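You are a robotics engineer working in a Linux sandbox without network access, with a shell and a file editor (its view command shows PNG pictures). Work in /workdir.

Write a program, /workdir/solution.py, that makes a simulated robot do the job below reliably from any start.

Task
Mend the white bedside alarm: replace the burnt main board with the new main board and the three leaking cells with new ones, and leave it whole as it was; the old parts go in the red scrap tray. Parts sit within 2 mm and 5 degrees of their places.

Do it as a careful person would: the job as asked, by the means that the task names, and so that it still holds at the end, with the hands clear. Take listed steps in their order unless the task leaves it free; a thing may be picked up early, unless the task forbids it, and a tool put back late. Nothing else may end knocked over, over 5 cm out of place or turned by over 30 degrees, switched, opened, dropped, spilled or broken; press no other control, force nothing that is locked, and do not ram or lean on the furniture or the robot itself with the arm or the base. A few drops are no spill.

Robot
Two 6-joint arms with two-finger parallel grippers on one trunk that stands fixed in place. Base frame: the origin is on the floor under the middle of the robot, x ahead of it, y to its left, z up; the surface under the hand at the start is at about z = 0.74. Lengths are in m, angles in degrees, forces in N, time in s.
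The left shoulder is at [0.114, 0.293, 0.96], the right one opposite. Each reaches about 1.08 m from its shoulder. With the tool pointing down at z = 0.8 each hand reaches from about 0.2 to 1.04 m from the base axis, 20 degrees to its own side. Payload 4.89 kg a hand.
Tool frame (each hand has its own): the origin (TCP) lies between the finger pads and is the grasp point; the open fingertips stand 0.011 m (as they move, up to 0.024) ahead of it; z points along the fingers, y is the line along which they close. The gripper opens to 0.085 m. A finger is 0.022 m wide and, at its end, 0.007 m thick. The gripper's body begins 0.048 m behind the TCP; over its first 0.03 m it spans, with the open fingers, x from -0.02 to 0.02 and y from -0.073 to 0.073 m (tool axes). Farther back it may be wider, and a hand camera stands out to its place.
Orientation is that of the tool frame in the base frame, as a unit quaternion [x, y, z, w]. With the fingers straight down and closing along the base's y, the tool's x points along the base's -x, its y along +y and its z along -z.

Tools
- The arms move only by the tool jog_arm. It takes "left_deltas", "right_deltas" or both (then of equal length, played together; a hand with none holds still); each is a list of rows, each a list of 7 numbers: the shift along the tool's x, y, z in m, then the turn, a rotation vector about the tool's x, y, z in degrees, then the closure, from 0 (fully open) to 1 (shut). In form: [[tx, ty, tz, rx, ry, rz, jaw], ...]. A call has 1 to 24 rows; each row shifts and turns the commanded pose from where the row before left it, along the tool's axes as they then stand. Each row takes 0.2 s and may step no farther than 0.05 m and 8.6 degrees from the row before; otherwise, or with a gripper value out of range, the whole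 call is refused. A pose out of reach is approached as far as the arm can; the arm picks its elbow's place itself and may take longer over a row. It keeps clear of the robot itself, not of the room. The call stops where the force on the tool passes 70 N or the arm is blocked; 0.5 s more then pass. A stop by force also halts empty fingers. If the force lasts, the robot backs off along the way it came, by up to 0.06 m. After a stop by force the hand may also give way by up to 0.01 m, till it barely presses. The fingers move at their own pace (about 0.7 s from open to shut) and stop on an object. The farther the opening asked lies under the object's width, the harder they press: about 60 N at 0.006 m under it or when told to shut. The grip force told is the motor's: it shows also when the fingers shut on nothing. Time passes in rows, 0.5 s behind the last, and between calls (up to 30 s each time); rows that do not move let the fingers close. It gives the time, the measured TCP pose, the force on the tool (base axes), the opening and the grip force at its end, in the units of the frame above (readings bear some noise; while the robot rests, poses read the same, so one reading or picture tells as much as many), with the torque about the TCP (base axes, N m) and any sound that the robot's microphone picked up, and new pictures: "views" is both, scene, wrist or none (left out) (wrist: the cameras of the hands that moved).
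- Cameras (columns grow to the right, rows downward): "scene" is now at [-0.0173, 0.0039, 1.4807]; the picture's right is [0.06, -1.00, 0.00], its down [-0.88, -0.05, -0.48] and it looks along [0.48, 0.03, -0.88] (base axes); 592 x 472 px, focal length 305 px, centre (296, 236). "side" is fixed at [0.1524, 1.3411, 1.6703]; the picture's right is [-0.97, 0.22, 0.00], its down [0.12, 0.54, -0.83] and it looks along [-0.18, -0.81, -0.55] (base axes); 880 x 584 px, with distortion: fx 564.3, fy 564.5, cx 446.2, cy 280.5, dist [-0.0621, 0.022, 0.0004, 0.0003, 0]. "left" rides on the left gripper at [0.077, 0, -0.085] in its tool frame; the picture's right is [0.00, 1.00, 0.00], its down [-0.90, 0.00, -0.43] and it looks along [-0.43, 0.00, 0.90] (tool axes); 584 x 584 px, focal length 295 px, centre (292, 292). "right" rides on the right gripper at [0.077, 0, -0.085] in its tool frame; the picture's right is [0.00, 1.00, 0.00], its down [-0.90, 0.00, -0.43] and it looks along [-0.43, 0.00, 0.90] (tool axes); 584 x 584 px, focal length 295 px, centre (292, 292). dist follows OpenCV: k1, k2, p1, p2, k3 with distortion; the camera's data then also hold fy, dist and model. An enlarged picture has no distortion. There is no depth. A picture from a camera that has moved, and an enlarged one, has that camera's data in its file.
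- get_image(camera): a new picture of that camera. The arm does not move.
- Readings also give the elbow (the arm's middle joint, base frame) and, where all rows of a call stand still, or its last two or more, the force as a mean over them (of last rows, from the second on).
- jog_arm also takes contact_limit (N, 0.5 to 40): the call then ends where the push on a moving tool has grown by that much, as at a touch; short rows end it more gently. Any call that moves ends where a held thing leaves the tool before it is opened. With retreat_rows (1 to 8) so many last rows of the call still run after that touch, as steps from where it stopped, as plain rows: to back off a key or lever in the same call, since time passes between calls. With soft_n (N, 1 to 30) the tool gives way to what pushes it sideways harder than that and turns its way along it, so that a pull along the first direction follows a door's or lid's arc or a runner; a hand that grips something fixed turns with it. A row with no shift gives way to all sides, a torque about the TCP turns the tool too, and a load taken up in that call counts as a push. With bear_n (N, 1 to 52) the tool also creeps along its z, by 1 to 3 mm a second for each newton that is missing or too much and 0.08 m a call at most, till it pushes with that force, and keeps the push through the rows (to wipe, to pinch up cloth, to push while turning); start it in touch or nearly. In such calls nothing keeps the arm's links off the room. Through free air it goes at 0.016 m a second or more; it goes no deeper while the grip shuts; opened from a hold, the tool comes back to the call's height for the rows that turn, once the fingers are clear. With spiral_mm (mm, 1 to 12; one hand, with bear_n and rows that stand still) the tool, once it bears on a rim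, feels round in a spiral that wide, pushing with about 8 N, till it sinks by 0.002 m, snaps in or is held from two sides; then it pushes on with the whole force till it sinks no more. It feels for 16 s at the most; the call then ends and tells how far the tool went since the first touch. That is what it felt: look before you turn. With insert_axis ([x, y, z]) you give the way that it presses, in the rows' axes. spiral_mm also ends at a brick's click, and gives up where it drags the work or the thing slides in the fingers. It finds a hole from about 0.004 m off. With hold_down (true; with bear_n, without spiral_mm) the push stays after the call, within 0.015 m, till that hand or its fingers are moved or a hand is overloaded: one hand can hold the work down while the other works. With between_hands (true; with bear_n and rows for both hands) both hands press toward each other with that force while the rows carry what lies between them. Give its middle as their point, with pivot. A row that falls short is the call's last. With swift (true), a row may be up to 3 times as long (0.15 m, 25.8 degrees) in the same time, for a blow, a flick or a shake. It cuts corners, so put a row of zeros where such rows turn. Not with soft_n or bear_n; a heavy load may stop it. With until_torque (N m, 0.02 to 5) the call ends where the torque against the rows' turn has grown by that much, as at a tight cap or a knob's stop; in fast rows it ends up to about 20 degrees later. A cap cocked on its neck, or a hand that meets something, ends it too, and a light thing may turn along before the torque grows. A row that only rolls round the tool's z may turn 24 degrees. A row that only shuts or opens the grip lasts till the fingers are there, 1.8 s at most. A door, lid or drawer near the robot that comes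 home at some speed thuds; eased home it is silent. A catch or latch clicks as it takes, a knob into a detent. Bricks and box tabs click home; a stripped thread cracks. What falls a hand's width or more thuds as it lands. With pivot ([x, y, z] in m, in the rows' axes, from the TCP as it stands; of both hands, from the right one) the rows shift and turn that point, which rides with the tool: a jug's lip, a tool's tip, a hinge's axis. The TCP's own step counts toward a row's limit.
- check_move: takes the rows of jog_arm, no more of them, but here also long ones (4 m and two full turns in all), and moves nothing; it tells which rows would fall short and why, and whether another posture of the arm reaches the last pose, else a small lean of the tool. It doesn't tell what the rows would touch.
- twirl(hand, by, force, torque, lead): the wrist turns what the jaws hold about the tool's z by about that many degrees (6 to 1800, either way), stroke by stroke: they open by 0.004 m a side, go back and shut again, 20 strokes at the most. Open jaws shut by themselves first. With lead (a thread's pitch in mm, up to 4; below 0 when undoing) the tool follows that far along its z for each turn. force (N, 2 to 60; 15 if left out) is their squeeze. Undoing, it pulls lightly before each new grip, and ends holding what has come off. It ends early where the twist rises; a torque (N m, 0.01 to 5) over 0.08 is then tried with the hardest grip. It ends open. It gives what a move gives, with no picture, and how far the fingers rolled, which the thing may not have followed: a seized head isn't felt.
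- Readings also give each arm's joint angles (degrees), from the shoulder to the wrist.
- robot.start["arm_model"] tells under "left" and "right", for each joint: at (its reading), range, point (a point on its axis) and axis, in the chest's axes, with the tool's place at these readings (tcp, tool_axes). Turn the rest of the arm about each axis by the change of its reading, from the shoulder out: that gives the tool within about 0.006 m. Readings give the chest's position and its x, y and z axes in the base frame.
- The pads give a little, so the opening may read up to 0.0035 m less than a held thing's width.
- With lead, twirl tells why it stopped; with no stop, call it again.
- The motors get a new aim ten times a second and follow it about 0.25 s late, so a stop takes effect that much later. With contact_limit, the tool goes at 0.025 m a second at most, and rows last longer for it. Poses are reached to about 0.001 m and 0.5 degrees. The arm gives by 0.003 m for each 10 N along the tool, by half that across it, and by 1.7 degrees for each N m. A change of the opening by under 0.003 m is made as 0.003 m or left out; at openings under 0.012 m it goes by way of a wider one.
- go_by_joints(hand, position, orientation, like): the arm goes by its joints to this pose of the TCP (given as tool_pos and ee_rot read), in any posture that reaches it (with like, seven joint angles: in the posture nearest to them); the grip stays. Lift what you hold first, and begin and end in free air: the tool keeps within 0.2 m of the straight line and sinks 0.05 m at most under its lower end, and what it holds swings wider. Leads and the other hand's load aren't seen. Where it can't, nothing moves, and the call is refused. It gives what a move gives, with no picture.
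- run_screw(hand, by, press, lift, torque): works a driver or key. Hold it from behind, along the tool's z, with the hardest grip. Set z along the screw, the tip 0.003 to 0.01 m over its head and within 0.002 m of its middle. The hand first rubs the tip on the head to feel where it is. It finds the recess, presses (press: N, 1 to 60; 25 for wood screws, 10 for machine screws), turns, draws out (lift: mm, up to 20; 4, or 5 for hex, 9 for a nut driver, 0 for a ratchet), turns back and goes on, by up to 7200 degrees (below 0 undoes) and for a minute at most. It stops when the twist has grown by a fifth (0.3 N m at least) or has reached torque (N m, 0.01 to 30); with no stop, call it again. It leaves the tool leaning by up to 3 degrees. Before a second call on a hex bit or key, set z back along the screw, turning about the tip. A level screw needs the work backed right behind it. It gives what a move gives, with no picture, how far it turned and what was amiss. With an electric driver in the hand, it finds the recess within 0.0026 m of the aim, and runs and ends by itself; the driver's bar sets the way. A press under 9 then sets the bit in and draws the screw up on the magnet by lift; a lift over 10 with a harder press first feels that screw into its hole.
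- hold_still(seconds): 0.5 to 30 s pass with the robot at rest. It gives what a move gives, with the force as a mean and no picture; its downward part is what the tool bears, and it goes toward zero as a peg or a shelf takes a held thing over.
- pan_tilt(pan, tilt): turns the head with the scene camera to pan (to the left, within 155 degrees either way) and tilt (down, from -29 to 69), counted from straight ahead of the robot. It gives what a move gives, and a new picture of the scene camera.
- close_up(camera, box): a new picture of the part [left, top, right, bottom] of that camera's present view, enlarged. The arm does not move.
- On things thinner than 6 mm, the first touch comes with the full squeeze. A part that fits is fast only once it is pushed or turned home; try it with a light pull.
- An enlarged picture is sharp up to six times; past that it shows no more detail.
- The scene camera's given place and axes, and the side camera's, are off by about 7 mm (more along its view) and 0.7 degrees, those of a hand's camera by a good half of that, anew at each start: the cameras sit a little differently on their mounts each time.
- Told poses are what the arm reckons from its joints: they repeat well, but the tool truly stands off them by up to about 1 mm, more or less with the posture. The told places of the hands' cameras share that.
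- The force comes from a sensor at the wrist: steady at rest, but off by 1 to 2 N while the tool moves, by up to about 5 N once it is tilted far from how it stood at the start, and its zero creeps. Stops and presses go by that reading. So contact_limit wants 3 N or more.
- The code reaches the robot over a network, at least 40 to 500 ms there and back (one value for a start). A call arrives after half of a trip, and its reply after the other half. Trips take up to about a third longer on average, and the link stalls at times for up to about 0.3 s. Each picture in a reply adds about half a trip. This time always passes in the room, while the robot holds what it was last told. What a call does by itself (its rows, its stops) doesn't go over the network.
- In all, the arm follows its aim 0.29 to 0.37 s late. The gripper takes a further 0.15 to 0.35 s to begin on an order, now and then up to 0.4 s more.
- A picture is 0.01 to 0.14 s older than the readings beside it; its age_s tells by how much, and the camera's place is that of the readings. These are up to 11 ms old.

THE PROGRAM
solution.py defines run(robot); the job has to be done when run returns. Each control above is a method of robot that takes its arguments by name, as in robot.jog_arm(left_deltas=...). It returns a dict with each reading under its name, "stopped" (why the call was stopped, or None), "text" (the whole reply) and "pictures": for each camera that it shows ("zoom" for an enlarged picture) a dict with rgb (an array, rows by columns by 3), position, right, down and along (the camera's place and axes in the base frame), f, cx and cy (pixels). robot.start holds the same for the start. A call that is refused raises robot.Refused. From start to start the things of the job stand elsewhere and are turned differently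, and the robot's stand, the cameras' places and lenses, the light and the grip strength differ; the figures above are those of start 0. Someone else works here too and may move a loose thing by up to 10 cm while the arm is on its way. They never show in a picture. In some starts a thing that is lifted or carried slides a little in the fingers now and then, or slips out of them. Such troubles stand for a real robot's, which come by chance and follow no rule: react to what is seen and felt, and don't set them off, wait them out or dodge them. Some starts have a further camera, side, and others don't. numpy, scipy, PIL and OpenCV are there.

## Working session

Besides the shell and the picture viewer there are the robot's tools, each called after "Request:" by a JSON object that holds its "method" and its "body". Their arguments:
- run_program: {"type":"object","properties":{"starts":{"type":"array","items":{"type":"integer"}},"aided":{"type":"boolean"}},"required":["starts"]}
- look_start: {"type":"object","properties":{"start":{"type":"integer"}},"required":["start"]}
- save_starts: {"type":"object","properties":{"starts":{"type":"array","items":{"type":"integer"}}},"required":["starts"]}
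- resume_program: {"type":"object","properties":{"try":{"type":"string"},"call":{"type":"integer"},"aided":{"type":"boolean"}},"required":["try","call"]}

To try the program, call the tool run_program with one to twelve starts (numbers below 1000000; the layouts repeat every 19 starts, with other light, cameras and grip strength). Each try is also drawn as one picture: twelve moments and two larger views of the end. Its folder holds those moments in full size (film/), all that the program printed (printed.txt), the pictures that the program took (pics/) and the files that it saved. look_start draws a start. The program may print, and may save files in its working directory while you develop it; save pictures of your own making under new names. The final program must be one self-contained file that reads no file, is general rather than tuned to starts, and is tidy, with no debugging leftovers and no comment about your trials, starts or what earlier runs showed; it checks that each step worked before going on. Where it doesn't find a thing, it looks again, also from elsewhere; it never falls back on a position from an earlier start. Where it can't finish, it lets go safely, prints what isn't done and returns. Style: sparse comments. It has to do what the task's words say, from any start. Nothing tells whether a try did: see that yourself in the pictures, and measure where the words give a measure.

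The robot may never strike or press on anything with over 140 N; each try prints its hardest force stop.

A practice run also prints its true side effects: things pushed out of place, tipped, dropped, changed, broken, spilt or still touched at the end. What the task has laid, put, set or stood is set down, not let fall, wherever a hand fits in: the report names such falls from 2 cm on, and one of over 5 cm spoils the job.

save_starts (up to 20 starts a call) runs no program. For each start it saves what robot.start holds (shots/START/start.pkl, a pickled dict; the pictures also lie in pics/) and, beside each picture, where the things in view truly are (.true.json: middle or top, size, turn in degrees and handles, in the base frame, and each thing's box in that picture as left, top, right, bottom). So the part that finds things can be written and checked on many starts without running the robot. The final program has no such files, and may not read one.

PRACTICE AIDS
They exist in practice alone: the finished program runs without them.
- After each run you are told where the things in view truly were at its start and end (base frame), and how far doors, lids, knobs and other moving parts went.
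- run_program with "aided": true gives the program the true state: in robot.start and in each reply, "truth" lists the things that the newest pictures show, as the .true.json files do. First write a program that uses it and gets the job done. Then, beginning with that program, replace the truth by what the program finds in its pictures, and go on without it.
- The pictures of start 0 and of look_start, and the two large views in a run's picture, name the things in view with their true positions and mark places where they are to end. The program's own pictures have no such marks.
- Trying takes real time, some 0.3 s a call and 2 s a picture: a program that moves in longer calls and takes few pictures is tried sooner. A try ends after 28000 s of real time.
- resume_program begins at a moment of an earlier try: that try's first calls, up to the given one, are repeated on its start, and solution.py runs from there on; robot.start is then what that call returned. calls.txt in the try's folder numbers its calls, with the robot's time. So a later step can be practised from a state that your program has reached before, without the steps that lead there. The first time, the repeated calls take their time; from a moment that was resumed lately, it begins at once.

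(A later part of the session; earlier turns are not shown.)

```bash
cd /workdir && cat src/c_job.py
```

```text
# The job

class Grip:
    """A way to take a part: the tool's pose in the part's frame and the widths."""

    def __init__(self, pose, width, opening):
        self.pose, self.width, self.opening = pose, width, opening


class Part:
    """A thing on the table.

    rest: height of its origin over what it lies on; carry: that height when it is carried;
    room: the half length and width that it and the fingers need on the mat.
    """

    def __init__(self, name, shape, grips=(), rest=0.0, carry=0.036, room=(0.04, 0.04)):
        self.name, self.shape, self.grips = name, shape, grips
        self.rest, self.carry, self.room = rest, carry, room
        self.pose = self.width = None
        self.loose = False

    def outline(self, margin=0.0):
        box = self.shape.box + np.array([[-1], [1]]) * [margin, margin, 0]
        return apply(self.pose, lattice(*box.T))


def grips_across(z, width, opening, places):
    return [Grip(grip_at(x, 0, z, width), width, opening) for x in places]


CELL_GRIPS = (grips_across(-0.0043, 0.0105, 0.017, [0])
              + [Grip(grip_at(0, y, -0.004, 0.0445, yaw=90), 0.0445, 0.053) for y in (0.0075, -0.0075)]
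              + grips_across(-0.0043, 0.0105, 0.015, [0.016, -0.016, 0.026, -0.026]))
BOARD_GRIPS = grips_across(-0.0025, 0.034, 0.043, [0, 0.01, -0.01])
LID_GRIPS = grips_across(0.004, 0.055, 0.07, [0, 0.02, -0.02])
SHELL_GRIPS = grips_across(0.0072, 0.07, WIDE, [0, 0.03, -0.03])
CLOCK_GRIPS = grips_across(0.004, 0.07, WIDE, [0.044, -0.044])

# While the left hand holds the grille end, the right one leans away from it.
CELL_PULL = Grip(frame(roll=-10) @ CELL_GRIPS[0].pose, 0.0105, 0.016)
BOARD_PULL = Grip(grip_at(0.003, 0, -0.002, 0.034, lean=12), 0.034, 0.042)
SHELL_PULL = Grip(grip_at(-0.055, 0, 0.0072, 0.07, lean=27, along=0.011), 0.07, WIDE)
HOLD = grip_at(-0.053, 0, 0.013, 0.07, lean=-60)
# Case and shell are flush, so only a corner of the fingertips can take the case alone.
PINCH = grip_at(-0.0724, 0, 0.0108, 0.07, yaw=180, lean=27, along=-0.011)
LEFT_HAND_ROOM = np.array([[-0.21, -0.09, 0], [-0.03, 0.09, 0]])
HOLD_PRELOAD = 0.008

LYING = spread(0.01, 0.01, 0.01, 15, 15, 10)
LYING_CELL = spread(0.01, 0.01, 0.01, 0, 15, 10)
IN_HAND = spread(0.005, 0.0005, 0.002, 0.5, 8, 1)
MOUNT_ERROR = spread(0.005, 0.005, 0.005, 0.6, 0.6, 0.6)
MATCH, GOOD_FIT = 0.25, 0.6


class Repair:
    def __init__(self, robot):
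        self.link = Link(robot)
        self.left = Hand(self.link, 'left', frame(0.42, 0.58, 1.05, 180) @ POINTING_DOWN)
        self.right = Hand(self.link, 'right', frame(0.42, -0.45, 1.05, 180) @ POINTING_DOWN)
        self.floor = 0.74 + MAT_THICKNESS
        self.clock = Part('clock', CLOSED_CLOCK, CLOCK_GRIPS, carry=0.005, room=(0.085, 0.055))
        self.tray = Part('scrap tray', TRAY)
        self.lid = Part('lid', LID, LID_GRIPS, carry=0.044, room=(0.05, 0.055))
        self.shell = Part('back shell', SHELL, SHELL_GRIPS, room=(0.09, 0.06))
        self.old_board = Part('burnt board', OLD_BOARD, BOARD_GRIPS)
        self.new_board = Part('new board', NEW_BOARD, BOARD_GRIPS, rest=0.002)
        self.old_cells, self.new_cells = (
            [Part(f'{age} cell {n}', shape, CELL_GRIPS, Cylinder.RADIUS, 0.0495) for n in (1, 2, 3)]
            for age, shape in (('old', OLD_CELL), ('new', NEW_CELL)))
        self.parts = [self.clock, self.tray, self.lid, self.shell, self.old_board,
                      self.new_board, *self.old_cells, *self.new_cells]
        self.mat = self.scene = self.bare_mat = None
        self.scene_mount = self.clock_moved = np.eye(4)
        self.lookalikes = []
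        self.left_at = None
        self.tray_used = []

    # Moving about

    def travel(self, hand, goal):
        """Lifts the hand clear, then takes it straight to a pose."""
        if hand.part:
            short = self.floor + hand.part.carry - (hand.pose @ hand.held)[2, 3]
        else:
            short = self.floor + 0.075 - hand.pose[2, 3]
        if short > 0.002:
            hand.move(raised(hand.pose, short), 0.015)
        hand.move(hand.arm.within_roll(goal))

    def over(self, goal):
        """The pose from which an empty hand looks at a grip and goes down to it."""
        return at_height(goal, max(goal[2, 3] + 0.055, self.floor + 0.078))

    def carrying(self, pose):
        """The right hand's pose that has its part over this pose, at carrying height."""
        return at_height(pose, self.floor + self.right.part.carry) @ inv(self.right.held)

    def left_away(self):
        left = self.left
        if self.left_at == 'hold':
            left.shift(HOLD_PRELOAD)
        self.left_at = None
        left.set_opening(WIDE)
        self.travel(left, left.rest)

    def right_aside(self):
        spot = self.clock.pose[:3, 3] + [0, -0.3, 0.13]
        if self.right.pose[1, 3] > spot[1] + 0.02:
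            self.travel(self.right, frame(*spot, heading(self.clock.pose)) @ POINTING_DOWN)

    # Finding things

    def others(self, part):
        return [other for other in self.parts if other.loose and other is not part]

    def scene_views(self, centre, size):
        """Enlarged pictures of the head camera that cover a stretch of the table."""
        views, count = [], int(np.ceil(size[1] / 0.36))
        behind = [(self.mat, np.array([[-1, 0.22, -0.02], [1, 0.5, 0.5]]))]
        for n in range(count):
            ys = centre[1] + size[1] * (np.array([n, n + 1]) / count - 0.5)
            corners = lattice(centre[0] + np.array([-0.5, 0.5]) * size[0], ys, [self.floor])
            picture = self.link.close_up('scene', self.scene.window(corners))
            views.append(View(picture, behind).remounted(self.scene_mount))
        return views

    def match(self, part, views, guess, radius, heights):
        """Takes the best match in these pictures as the part's pose, if it is good enough."""
        taken = [(other.pose, 1.1 * other.shape.box) for other in self.others(part)
                 if type(other.shape) is type(part.shape) and other.room == part.room
                 or {other, part} == {self.clock, self.shell}]
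        views = [view.without(taken + self.lookalikes) for view in views]
        turn = 60 if part in (self.clock, self.tray) and part.loose else 180
        pose, score = max((search(part.shape, views, at_height(guess, self.floor + z), radius, turn)
                           for z in heights), key=lambda found: found[1])
        if score > MATCH:
            part.pose, part.loose = pose, True
        return score > MATCH

    def survey(self):
        for hand in (self.right, self.left):
            self.travel(hand, hand.rest)
        for pan, tilt in ((0, 58), (20, 50), (-20, 50)):
            self.scene = View(self.link.call('pan_tilt', pan=pan, tilt=tilt)['pictures']['scene'])
            self.mat, score = search(MAT, [self.scene], frame(0.5, 0.1, self.floor, -90), 0.3, 60)
            if score > 0.15:
                break
        else:
            raise Trouble('the work mat is not to be seen')
        views = self.scene_views(self.mat[:2, 3], (0.48, 1.04))
        for part, z in ((self.clock, 0), (self.tray, 0), (self.new_board, 0.008),
                        *((cell, 0.003) for cell in self.new_cells)):
            if not self.match(part, views, self.mat, 0.5 if part in self.new_cells else 0.36, [z]):
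                part.pose = self.mat
                self.find(self.right, part, 2)
        self.calibrate(self.right)
        seen = search(CLOSED_CLOCK, views, self.clock.pose, 0.05, 6)[0]
        error = frame(*(self.clock.pose - seen)[:2, 3])
        self.scene_mount = inv(self.scene.pose) @ error @ self.scene.pose
        self.scene = self.scene.remounted(self.scene_mount)
        self.mat = at_height(error @ self.mat, self.floor)
        for part in self.others(self.clock):
            part.pose = error @ part.pose
        xs, ys = (self.mat[i, 3] + np.arange(-0.4, 0.4, 0.002) for i in (0, 1))
        plan = Plan([view.remounted(self.scene_mount) for view in views], xs, ys, self.floor)
        self.bare_mat = np.array([xs[0], ys[0]]), plan.layer('mat')
        self.travel(self.right, self.right.rest)
        self.calibrate(self.left)
        self.left_away()

    def find(self, hand, part, effort):
        """Looks for a part that is not where it was, from ever farther off."""
        heights = [part.rest]
        if part not in (self.clock, self.tray):
            heights = part.rest + np.array([0, -MAT_THICKNESS, 0.01, 0.028])
        last = levelled(part.pose)
        if effort == 0 and self.match(part, [hand.photo()], last, 0.13, heights):
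            return
        if hand is self.right:
            self.left_away()
        if effort <= 1:
            if not hand.part:
                self.travel(hand, frame(*last[:2, 3], self.floor + 0.2, heading(hand.pose)) @ POINTING_DOWN)
            if self.match(part, [hand.photo()], last, 0.2, heights):
                return
        aside = frame(y=-0.2) @ hand.pose
        self.travel(hand, aside if hand.part else hand.rest)
        if effort <= 2:
            views = self.scene_views(self.mat[:2, 3], (0.48, 1.04))
            if (self.match(part, views, last, 0.15, heights)
                    or self.match(part, views, at_height(frame(*self.mat[:2, 3], 0, heading(last)), 0), 0.5, heights[:1])):
                return
        for x in () if hand.part else (0.35, 0.1, -0.15):
            spot = self.mat @ frame(x, -0.03)
            self.travel(hand, frame(*spot[:2, 3], self.floor + 0.2, 180) @ POINTING_DOWN)
            if self.match(part, [hand.photo()], frame(*spot[:2, 3], 0, heading(last)), 0.22, heights):
                return
        raise Trouble(f'the {part.name} is not to be found')

    def spot(self, hand, part):
        """Measures a part that is near its last pose; gives the picture if it is there."""
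        view = hand.photo(part.outline(0.014))
        if self.left_at and hand is self.right:
            view = view.without(self.left.blinds())
        near = (0.015, 10) if part in (self.clock, self.tray) else (0.018, 30)
        pose, score = search(part.shape, [view], levelled(part.pose), *near)
        if score > MATCH and part.shape is NEW_CELL:
            pose, match = with_plus_end_right(view, pose), pose
            if pose is None:
                self.lookalikes.append((match, 1.2 * NEW_CELL.box))
                return None
        if score > MATCH and part is self.clock:
            pose, share, _ = fit(part.shape, [view], pose, reach=0.0012)
            score *= share > GOOD_FIT
        if score <= MATCH:
            return None
        part.pose = pose
        return view

    def locate(self, hand, part, standpoint):
        """Looks at a part from a standpoint that goes with its pose, until the two agree."""
        effort = 0
        for _ in range(8):
            before = part.pose
            self.travel(hand, standpoint(before))
            view = self.spot(hand, part)
            if view is None:
                self.find(hand, part, effort)
                effort += 1
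            elif apart(levelled(before), part.pose)[0] < 0.012 and apart(before, part.pose)[1] < 40:
                return view
        raise Trouble(f'the {part.name} cannot be made out')

    def calibrate(self, hand):
        """Feels the clock's height and works out from four pictures how the camera sits."""
        clock = self.clock

        def standpoint(turn, x, y, height):
            upright = frame(*clock.pose[:2, 3], self.floor + height, 180)
            return (upright @ frame(yaw=turn - hand.arm.roll(upright @ POINTING_DOWN))
                    @ frame(-x, -y) @ POINTING_DOWN)

        for effort in range(4):
            self.travel(hand, standpoint(0, 0.03, 0, 0.2))
            if not self.match(clock, [hand.photo(clock.outline(0.04))], clock.pose, 0.04, [0]):
                self.find(hand, clock, effort)
                continue
            hand.set_opening(0.016)
            top = clock.pose @ LID_SEAT @ grip_at(0, 0, 0.015, 0.016)
            top = at_height(frame(*top[:2, 3], 0, heading(hand.pose)) @ POINTING_DOWN, top[2, 3])
            self.travel(hand, raised(top, 0.025))
            error = hand.lower(raised(top, -0.012)) - 0.012
            self.travel(hand, raised(top, 0.04))
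            hand.set_opening(WIDE)
            if abs(error) > 0.01:
                continue
            if hand is self.right:
                self.floor += error
                clock.pose = at_height(clock.pose, self.floor)
            else:
                hand.bias -= error
            views = []
            for stand in ((75, 0.03, 0, 0.14), (0, 0.05, -0.06, 0.22),
                          (0, 0.02, 0.05, 0.11), (-75, 0.03, 0, 0.14)):
                self.travel(hand, standpoint(*stand))
                views.append(hand.photo(clock.outline(0.015)))
            outline = Shape((0.15, 0.07, 0.041), [rectangle(0.15, 0.07, 0.026),
                                                  rectangle(0.075, 0.055, 0.041, 0.014)], ())
            pose, _, rough = fit(outline, views, clock.pose, LEVEL, MOUNT_ERROR, reach=0.012)
            views = [view.remounted(rough) for view in views]
            pose, share, fine = fit(CLOSED_CLOCK, views, pose, LEVEL, MOUNT_ERROR, reach=0.001)
            if share > 0.8:
                clock.pose, hand.mount = pose, hand.mount @ rough @ fine
                return
        raise Trouble(f'the {hand.name} camera cannot be calibrated')

    # Room on the mat

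    def clutter(self, part, pose, points):
        """How much of the ground under these points of a pose is taken; over 1 by a part."""
        points = apply(pose, points)
        origin, bare = self.bare_mat
        i, j = np.clip(((points[:, :2] - origin) / 0.002).astype(int), 0, len(bare) - 1).T
        taken = ~inside(self.mat, MAT.box, points, -0.004)
        for other in self.others(part):
            taken |= inside(other.pose, other.shape.box, points, 0.01)
        return taken.any() + taken.mean() + np.mean(bare[i, j] < 0.5)

    def free_place(self, part, shunned=()):
        """A bare place on the mat for the held part, out of the left hand's way."""
        hand, (a, b) = self.right, part.room
        points, now = patch(-a, a, -b, b, step=0.006), hand.pose @ hand.held
        costs = []
        for x, y, _ in patch(-0.28, 0.28, -0.12, 0.12, step=0.02):
            for yaw in (heading(self.clock.pose), heading(self.mat), heading(self.mat) - 90):
                pose = frame(*apply(self.mat, [x, y, part.rest]), yaw)
                if all(apart(pose, place)[0] > 0.04 for place in shunned):
                    in_way = inside(self.clock.pose, LEFT_HAND_ROOM, apply(pose, 0.8 * points)).mean()
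                    cost = 20 * (self.clutter(part, pose, points) + in_way) + apart(pose, now)[0]
                    costs.append((cost + 0.001 * abs(wrap(yaw - heading(now))), pose))
        for _, pose in sorted(costs, key=lambda entry: entry[0]):
            if hand.arm.reaches(pose @ inv(hand.held), 5):
< truncated lines 307-314 >
...lock))
                and all(self.left.arm.reaches(pose @ grip, margin) for grip in (HOLD, PINCH)))

    def make_room(self):
        """Turns or shifts the clock a little if the left hand cannot get at it."""
        clock = self.clock
        if self.left_has_room(clock.pose):
            return False
        points = patch(-0.08, 0.08, -0.05, 0.05, step=0.01)
        moves = lattice(np.arange(-3, 4) * 0.025, np.arange(-3, 4) * 0.025, np.arange(-6, 7) * 8.0)
        for x, y, turn in sorted(moves, key=lambda move: np.hypot(*move[:2]) + abs(move[2]) / 700):
            way = [clock.pose @ frame(t * x, t * y, 0, t * turn) for t in (0.5, 1)]
            if all(self.clutter(clock, pose, points) < 1 for pose in way) and self.left_has_room(way[1], 4):
                start = clock.pose
                self.left_away()
                self.transfer(clock, lambda shunned: way[1])
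                self.clock_moved = self.clock_moved @ inv(start) @ way[1]
                return True
        raise Trouble('the left hand has no room at the clock')

    # Taking and putting

    def take(self, part, pose, grip, slack):
        """Goes down to a grip and shuts the fingers; False if something is in the way."""
        hand = self.right
        goal = hand.arm.within_roll(pose)
        hand.set_opening(grip.opening)
        self.travel(hand, self.over(goal))
        gap = hand.lower(goal)
        if gap < slack:
            hand.move(raised(goal, gap + 0.0005 if gap > 0.0005 else 0), 0.004, 0.0005)
            if hand.squeeze(grip.width):
                held = inv(hand.pose) @ part.pose
                held[1, 3] = 0
                hand.part, hand.held, part.width, part.loose = part, held, grip.width, False
                return True
            hand.set_opening(grip.opening)
        self.travel(hand, self.over(goal))
        return False

    def measure_loose(self, part):
        """The full pose of a loose part, from a picture from its side and one from its grip."""
        hand, cell = self.right, isinstance(part.shape, Cylinder)
        for _ in range(4):
            side = self.locate(hand, part, lambda pose: self.over(
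                levelled(pose) @ frame(-0.04, 0.045) @ part.grips[0].pose))
            self.travel(hand, self.over(part.pose @ part.grips[0].pose))
            views = [side, hand.photo(part.outline(0.014))]
            if part is self.clock:
                fits = [fit(part.shape, views, part.pose, reach=0.0012)]
            else:
                sight = part.pose[:3, 3] - side.pose[:3, 3]
                fits = [fit(part.shape, views, frame(*sight * rise / sight[2]) @ part.pose @ frame(pitch=pitch),
                            LYING_CELL if cell else LYING)
                        for rise in np.arange(-0.012, 0.013, 0.006) for pitch in (0, -22, 22)]
            pose, share, _ = max(fits, key=lambda found: found[1])
            if share > GOOD_FIT:
                part.pose = pose
                return
        raise Trouble(f'the {part.name} cannot be measured')

    def crowded(self, part, grip):
        """Whether the open fingers would come down on another part."""
        reach = grip.opening / 2 + 0.008
        fingers = np.vstack([patch(-0.012, 0.012, y, y + 0.008, step=0.003) for y in (-reach, reach - 0.008)])
        fingers = apply(part.pose @ grip.pose, fingers)
        return any(inside(other.pose, other.shape.box, fingers).any() for other in self.others(part)
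                   if other is not self.tray)

    def pick_up(self, part):
        self.left_away()
        self.right.set_opening(part.grips[0].opening)
        tried = []
        for _ in range(len(part.grips) + 2):
            before = part.pose
            self.measure_loose(part)
            if apart(before, part.pose)[0] > 0.005 or len(tried) == len(part.grips):
                tried = []
            grip = min((g for g in part.grips if g not in tried), key=lambda g: self.crowded(part, g))
            tried.append(grip)
            pose, slack = part.pose, 0.0025
            if isinstance(part.shape, Cylinder):
                pose, slack = levelled(pose), slack + 0.008 * abs(pose[2, 0])
            if self.take(part, pose @ grip.pose, grip, slack):
                self.travel(self.right, self.carrying(self.right.pose @ self.right.held))
                return
        raise Trouble(f'the {part.name} cannot be gripped')

    def let_go(self, opening):
        hand = self.right
        hand.part.pose = hand.pose @ hand.held
        hand.part = None
        hand.set_opening(opening)
        self.travel(hand, self.over(hand.pose))

    def set_down(self, pose):
        """Lowers the held part to a pose and lets go; False if it meets something early."""
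        hand, part = self.right, self.right.part
        self.travel(hand, self.carrying(pose))
        if hand.lower(raised(pose @ inv(hand.held), -0.006)) > 0.013:
            self.travel(hand, self.carrying(pose))
            return False
        self.let_go(min(WIDE, part.width + 0.007))
        part.pose, part.loose = pose, True
        return True

    def transfer(self, part, place):
        """Brings a part to a place, picking it up again if it slips on the way."""
        shunned = []
        for _ in range(6):
            try:
                if self.right.part is not part:
                    self.pick_up(part)
                pose = place(shunned)
                if self.set_down(pose):
                    return
                shunned.append(pose)
            except Slipped:
                self.dropped(part)
        raise Trouble(f'the {part.name} cannot be set down')

    def dropped(self, part):
        part.pose, part.loose = at_height(levelled(part.pose), self.floor + part.rest), True
        self.right.set_opening(part.grips[0].opening)
        self.travel(self.right, self.over(self.right.pose))

    def park(self, part):
        self.left_away()
        self.transfer(part, lambda shunned: self.free_place(part, shunned))

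    def scrap(self, part):
        self.transfer(part, lambda shunned: self.tray_place(part, shunned))
        self.tray_used.append(apply(inv(self.tray.pose), part.pose[:3, 3]))
        part.loose = False

    def tray_place(self, part, shunned):
        """A free place on the tray's floor, with the hand's camera away from the left hand."""
        def turned(pose):
            yaw = heading(pose) + 90
            yaw += 180 * round((heading(self.clock.pose) - yaw) / 180)
            return frame(*pose[:3, 3], yaw)

        if apply(inv(self.clock.pose), self.tray.pose[:3, 3])[0] < 0.05:
            self.left_away()
        self.locate(self.right, self.tray, lambda pose: self.carrying(turned(pose) @ frame(-0.03)))
        used = self.tray_used + [apply(inv(self.tray.pose), pose[:3, 3]) for pose in shunned]
        xs = (0.046, 0.01, -0.02, -0.046) if part is self.old_board else (-0.056, -0.03, -0.004, 0.022, 0.05)
        spots = [np.array([x, y, 0.004 + part.rest]) for y in (0, 0.025, -0.025) for x in xs]
        spot = max(spots, key=lambda s: min([0.02] + [norm((s - u)[:2]) for u in used]))
        return turned(self.tray.pose @ frame(*spot))

    # Taking apart

    def hold_clock(self, how):
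        """The left hand takes the grille end: the whole clock, or the front case alone."""
        left, clock = self.left, self.clock
        if self.left_at == how:
            return
        grip = HOLD if how == 'hold' else PINCH
        standpoint = self.over(HOLD) if how == 'hold' else grip_at(-0.01, 0, 0.09, WIDE, yaw=180)
        for _ in range(4):
            self.left_away()
            self.make_room()
            self.right_aside()
            self.locate(left, clock, lambda pose: pose @ (raised(HOLD, 0.06) if how == 'hold' else standpoint))
            if not self.left_has_room(clock.pose, -2):
                continue
            goal = clock.pose @ grip
            self.travel(left, self.over(goal))
            if left.lower(raised(goal, 0.001)) < 0.002:
                left.move(goal, 0.004, 0.0003)
                if left.squeeze(0.07):
                    self.left_at = how
                    if how == 'hold':
                        left.shift(-HOLD_PRELOAD)
                    return
        raise Trouble('the left hand cannot hold the clock')

    def pull_out(self, part, seat, grip, how='hold'):
        """Pulls a part out of its seat while the left hand holds the clock."""
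        hand, clock = self.right, self.clock
        for _ in range(4):
            self.hold_clock(how)
            hand.set_opening(grip.opening)
            self.locate(hand, clock, lambda pose: self.over(pose @ seat @ grip.pose))
            part.pose = clock.pose @ seat
            if self.left_at and self.take(part, part.pose @ grip.pose, grip, 0.002):
                zero = hand.push
                self.link.heard = ''
                try:
                    hand.play(raised(hand.pose, 0.022), 0.003)
                except Slipped:
                    self.dropped(part)
                    if 'pop' in self.link.heard:
                        return
                    part.loose = False
                else:
                    if 'pop' in self.link.heard or (abs(hand.push - zero) < 3 and self.left.width > 0.066):
                        return
                    hand.lower(part.pose @ grip.pose)
                    self.let_go(grip.opening)
            self.right_aside()
            self.left_away()
        raise Trouble(f'the {part.name} does not come out')

    def take_off_lid(self):
        self.pull_out(self.lid, LID_SEAT, LID_GRIPS[0])
        self.clock.shape = OPEN_BAY
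        self.park(self.lid)

    def scrap_cell(self, n):
        self.pull_out(self.old_cells[n], CELL_SEATS[n], CELL_PULL)
        self.scrap(self.old_cells[n])

    def take_off_shell(self):
        self.pull_out(self.shell, SHELL_SEAT, SHELL_PULL, 'pinch')
        self.clock.shape = CASE
        self.park(self.shell)

    def scrap_board(self):
        self.pull_out(self.old_board, BOARD_SEAT, BOARD_PULL)
        self.scrap(self.old_board)

    # Putting together

    def measure_held(self):
        """Measures how the part sits in the fingers; False if it cannot go in like that."""
        hand, part = self.right, self.right.part
        part.pose = hand.pose @ hand.held
        view = hand.photo(part.outline(0.008))
        view.blinds.pop()
        free = IN_HAND * ([1, 1, 1, 0, 1, 1] if part.shape is NEW_CELL else 1)
        fits = [fit(part.shape, [view], part.pose @ frame(x, 0, z), free, reach=0.002)
                for x in (0, -0.003, 0.003, -0.006, 0.006) for z in (0, -0.003)]
        pose, share, _ = max(fits, key=lambda found: round(found[1], 2))
        if share < GOOD_FIT:
            return False
        hand.held = inv(hand.pose) @ pose
        wrong = inv(part.grips[0].pose) @ inv(hand.held)
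        along = 0.002 if part.shape is NEW_CELL else 0.012
        return abs(wrong[0, 3]) < along and abs(wrong[2, 3]) < 0.003 and apart(wrong, np.eye(4))[1] < 8

    def press_home(self, goal, lead, rim):
        """Sets the held part on its seat and presses till it snaps in."""
        hand = self.right
        hand.move(raised(goal, lead), 0.008, 0.0002)
        zero = hand.push
        self.link.heard = ''
        if hand.lower(goal) > rim:
            return False
        for _ in range(20):
            if 'snap' in self.link.heard or hand.push - zero > 45:
                break
            hand.shift(-0.0015)
        snapped = 'snap' in self.link.heard
        hand.unload(zero)
        return snapped

    def put_in(self, part, seat, lead, rim, stand_off):
        """Fetches a part and fits it. It is clear of the seat at the height lead, and has
        missed if it touches above the height rim. From stand_off the clock can be seen."""
        hand, clock = self.right, self.clock
        for _ in range(7):
            try:
                if hand.part is not part:
                    self.pick_up(part)
                if abs(hand.held[0, 0]) > 0.98:
                    self.locate(hand, clock, lambda pose: self.carrying(pose @ stand_off @ seat))
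                    self.travel(hand, self.carrying(clock.pose @ seat))
                if abs(hand.held[0, 0]) <= 0.98 or not self.measure_held():
                    self.park(part)
                elif self.press_home(clock.pose @ seat @ inv(hand.held), lead, rim):
                    self.let_go(min(WIDE, part.width + 0.006))
                    return
            except Slipped:
                self.dropped(part)
        raise Trouble(f'the {part.name} does not go in')

    def fit_board(self):
        self.put_in(self.new_board, BOARD_SEAT, 0.009, 0.006, np.eye(4))

    def fit_shell(self):
        self.put_in(self.shell, SHELL_SEAT, 0.009, 0.005, frame(y=-0.085))
        self.clock.shape = OPEN_BAY

    def fit_cell(self, n):
        self.put_in(self.new_cells[n], CELL_SEATS[n], 0.012, 0.008, np.eye(4))

    def fit_lid(self):
        self.put_in(self.lid, LID_SEAT, 0.015, 0.010, frame(y=-0.06))
        self.clock.shape = CLOSED_CLOCK

    def finish(self):
        clock = self.clock
        self.locate(self.right, clock, lambda pose: pose @ grip_at(-0.02, 0, 0.1, WIDE))
        if apart(self.clock_moved, np.eye(4))[0] + apart(self.clock_moved, np.eye(4))[1] > 0:
            home = clock.pose @ inv(self.clock_moved)
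            self.transfer(clock, lambda shunned: home)

    def steps(self):
        cells = range(3)
        return ([('find the parts', self.survey), ('take off the lid', self.take_off_lid)]
                + [(f'scrap old cell {n + 1}', partial(self.scrap_cell, n)) for n in cells]
                + [('take off the back shell', self.take_off_shell),
                   ('scrap the burnt board', self.scrap_board),
                   ('fit the new board', self.fit_board), ('fit the back shell', self.fit_shell)]
                + [(f'fit new cell {n + 1}', partial(self.fit_cell, n)) for n in cells]
                + [('fit the lid', self.fit_lid), ('check the clock', self.finish)])

    def withdraw(self):
        """Sets down what is held and takes both hands clear."""
        hand = self.right

        def put_down():
            if hand.part:
                hand.lower(at_height(hand.pose, self.floor))
                self.let_go(min(WIDE, hand.part.width + 0.007))

        for action in (lambda: hand.part and self.park(hand.part), put_down, self.left_away,
                       lambda: self.travel(hand, hand.rest)):
            try:
                action()
            except Trouble as trouble:
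                print('While withdrawing:', trouble)


def run(robot):
    repair = Repair(robot)
    steps = repair.steps()
    try:
        while steps:
            steps[0][1]()
            steps.pop(0)
        print('The clock is mended.')
    except Trouble as trouble:
        print(f'Stopped because {trouble}. Not done:', ', '.join(name for name, _ in steps))
    repair.withdraw()
```

```bash
cd /workdir && sed -n 218,232p src/c_job.py; cat dev/hook.py dev/build.py dev/vt.py dev/mont.py; ls runs; ls shots/1
```

```text
            score *= share > GOOD_FIT
        if score <= MATCH:
            return None
        part.pose = pose
        return view

    def locate(self, hand, part, standpoint):
        """Looks at a part from a standpoint that goes with its pose, until the two agree."""
        effort = 0
        for _ in range(8):
            before = part.pose
            self.travel(hand, standpoint(before))
            view = self.spot(hand, part)
            if view is None:
                self.find(hand, part, effort)


# ---- DEV HOOK (not part of the final program)
import time as _time, pickle as _pickle
_L = {'link': None, 'truth': [], 'depth': 0, 'n': 0}
def _p(T): return '(%.4f %.4f %.4f y%.1f p%.1f)' % (*T[:3, 3], heading(T), -np.degrees(np.arcsin(np.clip(T[2, 0], -1, 1))))
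def _log(*a):
    k = _L['link']; print('%4d %6.1f' % (_L['n'], k.last['t'] if k else 0), ' ' * _L['depth'], *a)
def _name(shape): return next((k for k, v in globals().items() if v is shape), 'shape')
_call = Link.call
def _c(self, tool, **a):
    _L['link'] = self; r = _call(self, tool, **a); _L['n'] += 1
    if r.get('truth'): _L['truth'] = r['truth']
    h = [x for x in r['text'].splitlines() if 'heard' in x]
    if h or r.get('stopped'): _log('!', h or '', (r.get('stopped') or '')[:150])
    return r
Link.call = _c
def _near(P):
    ts = [t for t in _L['truth'] if any(k in t['name'] for k in ('cell', 'clock', 'main', 'lid', 'red scrap'))]
    if not ts: return ''
    t = min(ts, key=lambda t: norm(np.array(t.get('centre') or t['top']) - P[:3, 3] - [0, 0, .005]))
    return '~ %s %s %s %s' % (t['name'], t.get('centre') or t['top'], t.get('yaw'), t.get('tilt'))
_search, _fit = search, fit
def search(shape, views, guess, radius, turn=180):
    r = _search(shape, views, guess, radius, turn); _log('search', _name(shape), 'r', radius, _p(r[0]), '%.2f' % r[1]); return r
_fits = []
def fit(shape, views, pose, *a, **k):
    r = _fit(shape, views, pose, *a, **k); _fits.append((shape, r)); return r
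def _flush():
    if _fits:
        s, r = max(_fits, key=lambda f: f[1][1]); _log('fit', _name(s), _p(r[0]), ' '.join('%.2f' % f[1][1] for f in _fits), _near(r[0])); _fits.clear()
def _wrap(cls, name, after=None, enter=True):
    f = getattr(cls, name)
    def g(self, *a, **k):
        _flush()
        if enter: _log('>', name, *[x.name if hasattr(x, 'name') else x for x in a if hasattr(x, 'name') or isinstance(x, (str, int))])
        _L['depth'] += 1
        try: r = f(self, *a, **k)
        except Trouble as e: _log('EXC', name, e); raise
        finally: _flush(); _L['depth'] -= 1
        if after: _log('=', name, after(self, r, *a))
        return r
    setattr(cls, name, g)
def _h(h): return '%s %s F%s w%.4f' % (h.name, _p(h.pose), h.reading('force'), h.width)
for _n in ('survey', 'find', 'pick_up', 'pull_out', 'put_in', 'park', 'scrap', 'dropped', 'finish', 'hold_clock'): _wrap(Repair, _n)
_wrap(Repair, 'spot', lambda s, r, h, p: '%s %s %s' % (h.name, p.name, r is not None), False)
_wrap(Repair, 'measure_loose', lambda s, r, p: _p(p.pose), False)
_wrap(Repair, 'calibrate', lambda s, r, h: 'floor %.4f bias %.4f mount %s %s clock %s' % (s.floor, h.bias, (h.mount[:3, 3] * 1e3).round(2), Rotation.from_matrix(h.mount[:3, :3]).as_rotvec(degrees=True).round(2), _p(s.clock.pose)))
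_wrap(Repair, 'measure_held', lambda s, r: '%s wrong %s' % (r, _p(inv(s.right.part.grips[0].pose) @ inv(s.right.held))), False)
_wrap(Repair, 'press_home', lambda s, r, g, *a: '%s off %s' % (r, ((s.right.pose - g)[:3, 3] * 1e3).round(1)), False)
_wrap(Repair, 'free_place', lambda s, r, *a: _p(r), False)
_wrap(Repair, 'make_room', lambda s, r: r, False)
_wrap(Hand, 'lower', lambda s, r, g, *a: 'gap %.1f side %s %s' % (r * 1e3, ((s.pose - g)[:2, 3] * 1e3).round(1), _h(s)), False)
_wrap(Hand, 'squeeze', lambda s, r, w: '%s %s' % (r, _h(s)), False)
_wrap(Hand, 'shift', lambda s, r, u: '%.1f z%.4f F%s' % (u * 1e3, s.pose[2, 3], s.reading('force')), False)
import sys
s=''.join(open('/workdir/src/'+f).read() for f in ('a_vision.py','b_robot.py','c_job.py'))
for f in sys.argv[1:]: s+=open('/workdir/dev/'+f+'.py').read()
open('/workdir/solution.py','w').write(s); compile(s,'solution.py','exec'); print(len(s.splitlines()),'lines')
import sys,json,glob; sys.path.insert(0,'/workdir/src')
from a_vision import *
from mont import mont
def pic(run,n):
    f=sorted(glob.glob(f'/workdir/runs/{run}*/pics/{int(n):03d}_*.png'))[0]
    j=json.load(open(f[:-4]+'.json')); j['rgb']=cv2.imread(f)[...,::-1].copy(); return j
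def ortho(v,T,z,x0,x1,y0,y1,res):
    X,Y=np.meshgrid(np.arange(x0,x1,res),np.arange(y1,y0,-res))
    return v.sample(v.pixels(apply(T,np.dstack([X,Y,X*0+z])))[0])
def ruled(v,T,z,x0,x1,y0,y1,res,g=0.01):
    im=ortho(v,T,z,x0,x1,y0,y1,res)[...,::-1].astype(np.uint8).copy()
    for x in np.arange(np.ceil(x0/g)*g,x1,g):
        c=int(round((x-x0)/res)); cv2.line(im,(c,0),(c,12),(0,0,255),1); cv2.putText(im,str(round(x*1e3)),(c+2,22),0,.35,(0,0,255))
        for y in np.arange(np.ceil(y0/g)*g,y1,g): cv2.circle(im,(c,int(round((y1-y)/res))),1,(255,0,255),-1)
    for y in np.arange(np.ceil(y0/g)*g,y1,g):
        r=int(round((y1-y)/res)); cv2.line(im,(0,r),(12,r),(0,0,255),1); cv2.putText(im,str(round(y*1e3)),(14,r+4),0,.35,(0,0,255))
    return im
def draw(v,S,T,col=(0,255,0),im=None,k=1):
    im=cv2.resize(v.rgb[...,::-1].astype(np.uint8),None,fx=k,fy=k,interpolation=cv2.INTER_CUBIC) if im is None else im
    s=placed(T,S.edges(apply(inv(T),v.pose[:3,3]))); vis=v.shows(s[:,:3])
    for p,ok in zip(v.pixels(s[:,:3])[0],vis): cv2.circle(im,tuple(np.round(((p+.5)*k-.5)*8).astype(int)),10,col if ok else (0,0,255),-1,cv2.LINE_AA,3)
    return im
import sys,cv2,glob,numpy as np
def mont(ims,cols=3,size=500,out='/workdir/pics/a.png',labels=None):
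    o=[]
    for k,i in enumerate(ims):
        s=size/max(i.shape[:2]); i=cv2.resize(i,None,fx=s,fy=s,interpolation=cv2.INTER_AREA if s<1 else cv2.INTER_CUBIC)
        if i.ndim==2: i=cv2.cvtColor(i,cv2.COLOR_GRAY2BGR)
        if labels: cv2.putText(i,str(labels[k]),(3,14),0,0.5,(0,255,255),1)
        o.append(i)
    H=max(i.shape[0] for i in o); W=max(i.shape[1] for i in o)
    o=[cv2.copyMakeBorder(i,0,H-i.shape[0],0,W-i.shape[1],0) for i in o]
    while len(o)%cols: o.append(o[0]*0)
    cv2.imwrite(out,np.vstack([np.hstack(o[k:k+cols]) for k in range(0,len(o),cols)]))
if __name__=='__main__':
    d=sorted(glob.glob('/workdir/runs/'+sys.argv[1]+'*'))[-1]
    fs=[sorted(glob.glob(f'{d}/pics/{n}*.png'))[0] for n in sys.argv[4:]]
    mont([cv2.imread(f) for f in fs],int(sys.argv[2]),int(sys.argv[3]),labels=[f.split('/')[-1] for f in fs])
002_start0
003_start0
004_start0
005_start0
006_start0
007_start0
008_start0
009_start0
010_start0
011_start0
012_start0
013_start1
013_start10
013_start11
013_start3
013_start5
013_start6
013_start7
013_start9
014_start1
014_start12
014_start14
014_start2
014_start3
014_start7
015_start1
016_start1
pics
start.pkl
```

View /workdir/start0/pics/000_scene.png

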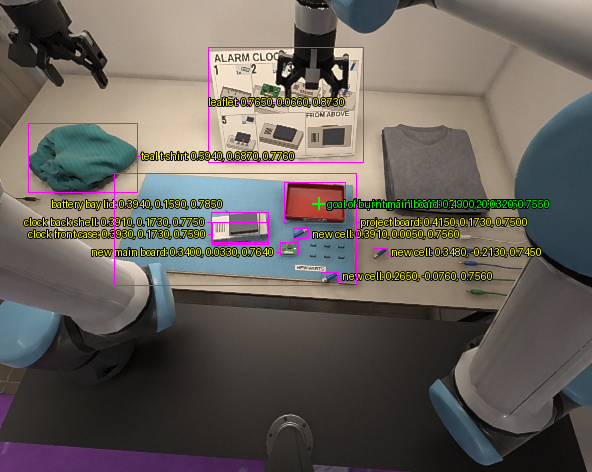

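```bash
cd /workdir && sed -n 298,318p src/c_job.py; cut -c1-170 runs/015_start1/printed.txt | sed -n 1,400p | awk 'NR>95' | head -190
```

```text
        for x, y, _ in patch(-0.28, 0.28, -0.12, 0.12, step=0.02):
            for yaw in (heading(self.clock.pose), heading(self.mat), heading(self.mat) - 90):
                pose = frame(*apply(self.mat, [x, y, part.rest]), yaw)
                if all(apart(pose, place)[0] > 0.04 for place in shunned):
                    in_way = inside(self.clock.pose, LEFT_HAND_ROOM, apply(pose, 0.8 * points)).mean()
                    cost = 20 * (self.clutter(part, pose, points) + in_way) + apart(pose, now)[0]
                    costs.append((cost + 0.001 * abs(wrap(yaw - heading(now))), pose))
        for _, pose in sorted(costs, key=lambda entry: entry[0]):
            if hand.arm.reaches(pose @ inv(hand.held), 5):
                return pose
        raise Trouble(f'there is no place for the {part.name}')

    def left_has_room(self, pose, margin=0):
        ground = apply(pose, patch(*LEFT_HAND_ROOM[:, 0], -0.06, 0.06, step=0.01))
        wrist = apply(inv(self.mat) @ pose @ HOLD, [0, 0, -0.3])
        return (wrist[1] < 0.3
                and not any(inside(o.pose, o.shape.box, ground).any() for o in self.others(self.clock))
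                and all(self.left.arm.reaches(pose @ grip, margin) for grip in (HOLD, PINCH)))

    def make_room(self):
        """Turns or shifts the clock a little if the left hand cannot get at it."""
 149  275.7    = squeeze True left (0.4707 0.2260 0.7721 y47.2 p27.0) F[0.9, -0.3, 0.9] w0.0699
 152  280.3    search OPEN_BAY r 0.015 (0.4113 0.1618 0.7512 y-132.9 p0.0) 0.48
 152  280.3    fit OPEN_BAY (0.4110 0.1610 0.7512 y-132.2 p-0.0) 1.00 ~ clock front case [0.412, 0.16, 0.759] -132.0 0
 152  280.3   = spot right clock True
 153  285.2   = lower gap -0.7 side [1.2 0.6] right (0.4507 0.2041 0.7874 y-132.4 p27.1) F[-0.8, -1.1, -0.2] w0.0847
 158  291.2   = squeeze True right (0.4491 0.2032 0.7890 y-132.3 p27.1) F[-1.4, -2.1, 0.1] w0.0699
 160  295.3   = lower gap 7.8 side [0.7 0.6] right (0.4502 0.2041 0.7959 y-132.5 p27.5) F[3.2, -2.1, -10.2] w0.0699
 168  311.8   > hold_clock pinch
 168  311.8    = make_room False
 170  316.2     search OPEN_BAY r 0.015 (0.4102 0.1594 0.7512 y-132.2 p0.0) 0.91
 170  316.2     fit OPEN_BAY (0.4098 0.1593 0.7512 y-132.5 p-0.0) 1.00 ~ clock front case [0.412, 0.158, 0.759] -133.0 0
 170  316.2    = spot left clock True
 172  322.6    = lower gap -0.7 side [-0.7 -0.1] left (0.4697 0.2253 0.7720 y47.6 p26.9) F[1.5, 0.0, 1.2] w0.0853
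 177  328.5    = squeeze True left (0.4694 0.2257 0.7722 y47.4 p27.2) F[0.8, 0.4, 1.6] w0.0699
 179  331.2    search OPEN_BAY r 0.015 (0.4098 0.1601 0.7512 y-132.5 p0.0) 0.48
 179  331.2    fit OPEN_BAY (0.4100 0.1599 0.7512 y-132.1 p-0.0) 1.00 ~ clock front case [0.411, 0.159, 0.759] -132.0 0
 179  331.2   = spot right clock True
 180  335.9   = lower gap -0.3 side [-0.4 -0.2] right (0.4481 0.2023 0.7878 y-132.4 p27.3) F[-1.0, -0.9, 0.6] w0.0847
 183  339.7   = squeeze True right (0.4485 0.2027 0.7883 y-132.3 p26.6) F[-2.8, 0.5, 0.0] w0.0699
 184  343.1   ! ['heard: pop'] 
 184  343.1  > park back shell
 187  351.1   = free_place (0.4733 0.3559 0.7512 y-88.8 p0.0)
 190  359.1    !  stopped in row 11 (right hand): the force on the tool changed by as much as was asked; the commanded pose now lies on the row's line, as far along as 
 190  359.1   = lower gap 7.7 side [0.4 0. ] right (0.4727 0.4134 0.7800 y-88.9 p26.7) F[-1.0, 0.0, 0.6] w0.0699
 193  363.5  > pull_out burnt board
 193  363.5   > hold_clock hold
 193  363.5     > pick_up clock
 196  367.8        search CASE r 0.015 (0.4092 0.1591 0.7512 y-132.1 p0.0) 0.53
 196  367.8        fit CASE (0.4095 0.1590 0.7512 y-132.0 p-0.0) 0.73 ~ clock front case [0.411, 0.158, 0.759] -132.0 0
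 196  367.8       = spot right clock True
 198  370.4       fit CASE (0.4093 0.1591 0.7512 y-131.9 p-0.0) 0.84 ~ clock front case [0.411, 0.158, 0.759] -132.0 0
 198  370.4      = measure_loose (0.4093 0.1591 0.7512 y-131.9 p-0.0)
 199  374.6      = lower gap 0.7 side [-1.3  0.4] right (0.3786 0.1267 0.7724 y-132.0 p-0.1) F[0.0, 0.6, 0.4] w0.0847
 204  381.0      = squeeze True right (0.3801 0.1254 0.7727 y-131.9 p0.7) F[0.7, 1.1, 0.4] w0.0699
 207  385.1      !  stopped in row 3 (right hand): the force on the tool changed by as much as was asked; the commanded pose now lies on the row's line, as far along as t
 207  385.1     = lower gap 6.1 side [-0.6  0.3] right (0.3687 0.1422 0.7728 y-156.2 p0.9) F[0.8, 0.6, 1.1] w0.0699
 210  389.4    = make_room True
 213  395.3     search CASE r 0.015 (0.4092 0.1599 0.7512 y-156.1 p0.0) 0.52
 213  395.3     fit CASE (0.4096 0.1603 0.7512 y-156.0 p-0.0) 0.91 ~ clock front case [0.411, 0.159, 0.759] -156.0 0
 213  395.3    = spot left clock True
 215  401.2    = lower gap -0.3 side [-1.  0.] left (0.4701 0.1876 0.7731 y-155.5 p-59.9) F[2.1, 0.6, 1.5] w0.0853
 220  407.2    = squeeze True left (0.4705 0.1876 0.7732 y-155.5 p-59.9) F[1.9, 1.1, 2.5] w0.0699
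 221  408.7    = shift -8.0 z0.7731 F[-1.4, 2.6, 32.7]
 224  413.0    search CASE r 0.015 (0.4096 0.1611 0.7512 y-156.0 p0.0) 0.64
 224  413.0    fit CASE (0.4095 0.1610 0.7512 y-156.1 p-0.0) 0.76 ~ clock front case [0.411, 0.159, 0.759] -156.0 0
 224  413.0   = spot right clock True
 225  418.5   = lower gap -0.1 side [-0.1 -0.1] right (0.4226 0.1668 0.7832 y-156.1 p12.3) F[0.2, -0.2, 0.4] w0.0420
 230  424.6   = squeeze True right (0.4221 0.1663 0.7832 y-156.3 p12.1) F[-1.0, 1.3, 1.0] w0.0339
 231  427.0   ! ['heard: pop'] 
 231  427.0  > scrap burnt board
 232  428.5   = shift 8.0 z0.7729 F[2.0, 1.3, 1.3]
 238  438.5    search TRAY r 0.015 (0.4892 -0.0804 0.7510 y-90.7 p0.0) 0.45
 238  438.5   = spot right scrap tray True
 240  443.4    !  stopped in row 10 (right hand): the force on the tool changed by as much as was asked; the commanded pose now lies on the row's line, as far along as 
 240  443.4   = lower gap 10.5 side [-0.2 -0.2] right (0.4797 -0.1265 0.7805 y179.0 p11.9) F[0.4, -0.2, 0.9] w0.0339
 243  447.9  > put_in new board
 243  447.9   > pick_up new board
 246  453.2      search NEW_BOARD r 0.018 (0.3405 -0.0171 0.7590 y-88.8 p0.0) 0.77
 246  453.2     = spot right new board True
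 248  455.0     fit NEW_BOARD (0.3401 -0.0171 0.7595 y-90.0 p2.0) 0.57 0.63 0.59 1.00 0.68 1.00 1.00 0.68 1.00 1.00 0.51 1.00 0.99 0.44 0.49 ~ new main board [0.34, -0.01
 248  455.0    = measure_loose (0.3401 -0.0171 0.7595 y-90.0 p2.0)
 250  460.4    = lower gap 0.0 side [ 0.9 -0.3] right (0.3410 -0.0181 0.7806 y-90.3 p1.9) F[0.2, 0.8, 0.7] w0.0441
 255  466.6    = squeeze True right (0.3405 -0.0180 0.7809 y-90.2 p1.8) F[0.4, 0.8, 0.6] w0.0339
 258  470.6    search CASE r 0.015 (0.4079 0.1602 0.7512 y-155.3 p0.0) 0.41
 258  470.6    fit CASE (0.4078 0.1598 0.7512 y-155.8 p-0.0) 0.83 ~ clock front case [0.411, 0.159, 0.759] -156.0 0
 258  470.6   = spot right clock True
 259  470.6    fit NEW_BOARD (0.4289 0.1696 0.7887 y-155.5 p-1.3) 0.85 0.75 0.64 0.85 0.69 0.62 0.77 0.70 0.53 0.55 ~ new main board [0.43, 0.17, 0.793] -156.0 2
 259  470.6   = measure_held True wrong (0.0005 0.0006 0.0006 y0.4 p-1.2)
 264  478.8     !  stopped in row 3 (right hand): the force on the tool changed by as much as was asked; the commanded pose now lies on the row's line, as far along as t
 264  478.8    = lower gap 2.5 side [-0.1  0.1] right (0.4274 0.1694 0.7852 y-155.8 p0.7) F[0.6, 0.4, 2.1] w0.0339
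 265  480.2    = shift -1.5 z0.7850 F[0.3, 0.4, 4.8]
 266  481.7    = shift -1.5 z0.7849 F[0.1, 0.8, 6.5]
 267  483.2    = shift -1.5 z0.7849 F[-0.7, 0.6, 8.5]
 268  484.7    = shift -1.5 z0.7846 F[-1.8, -1.6, 13.5]
 269  486.1     ! ['heard: snap'] 
 269  486.1    = shift -1.5 z0.7838 F[-2.8, -1.6, 13.4]
 270  487.6    = shift 3.9 z0.7839 F[-0.9, 0.8, 6.4]
 271  489.0    = shift 1.8 z0.7840 F[0.1, 0.0, 3.2]
 272  490.6    = shift 0.9 z0.7843 F[0.4, 0.2, 1.2]
 272  490.6   = press_home True off [0.3 0.  1.6]
 275  494.6  > put_in back shell
 275  494.6   > pick_up back shell
 276  496.4     EXC measure_loose a place is out of reach
 276  496.4    EXC pick_up a place is out of reach
 276  496.4   EXC put_in a place is out of reach
Stopped because a place is out of reach. Not done: fit the back shell, fit new cell 1, fit new cell 2, fit new cell 3, fit the lid, check the clock
```

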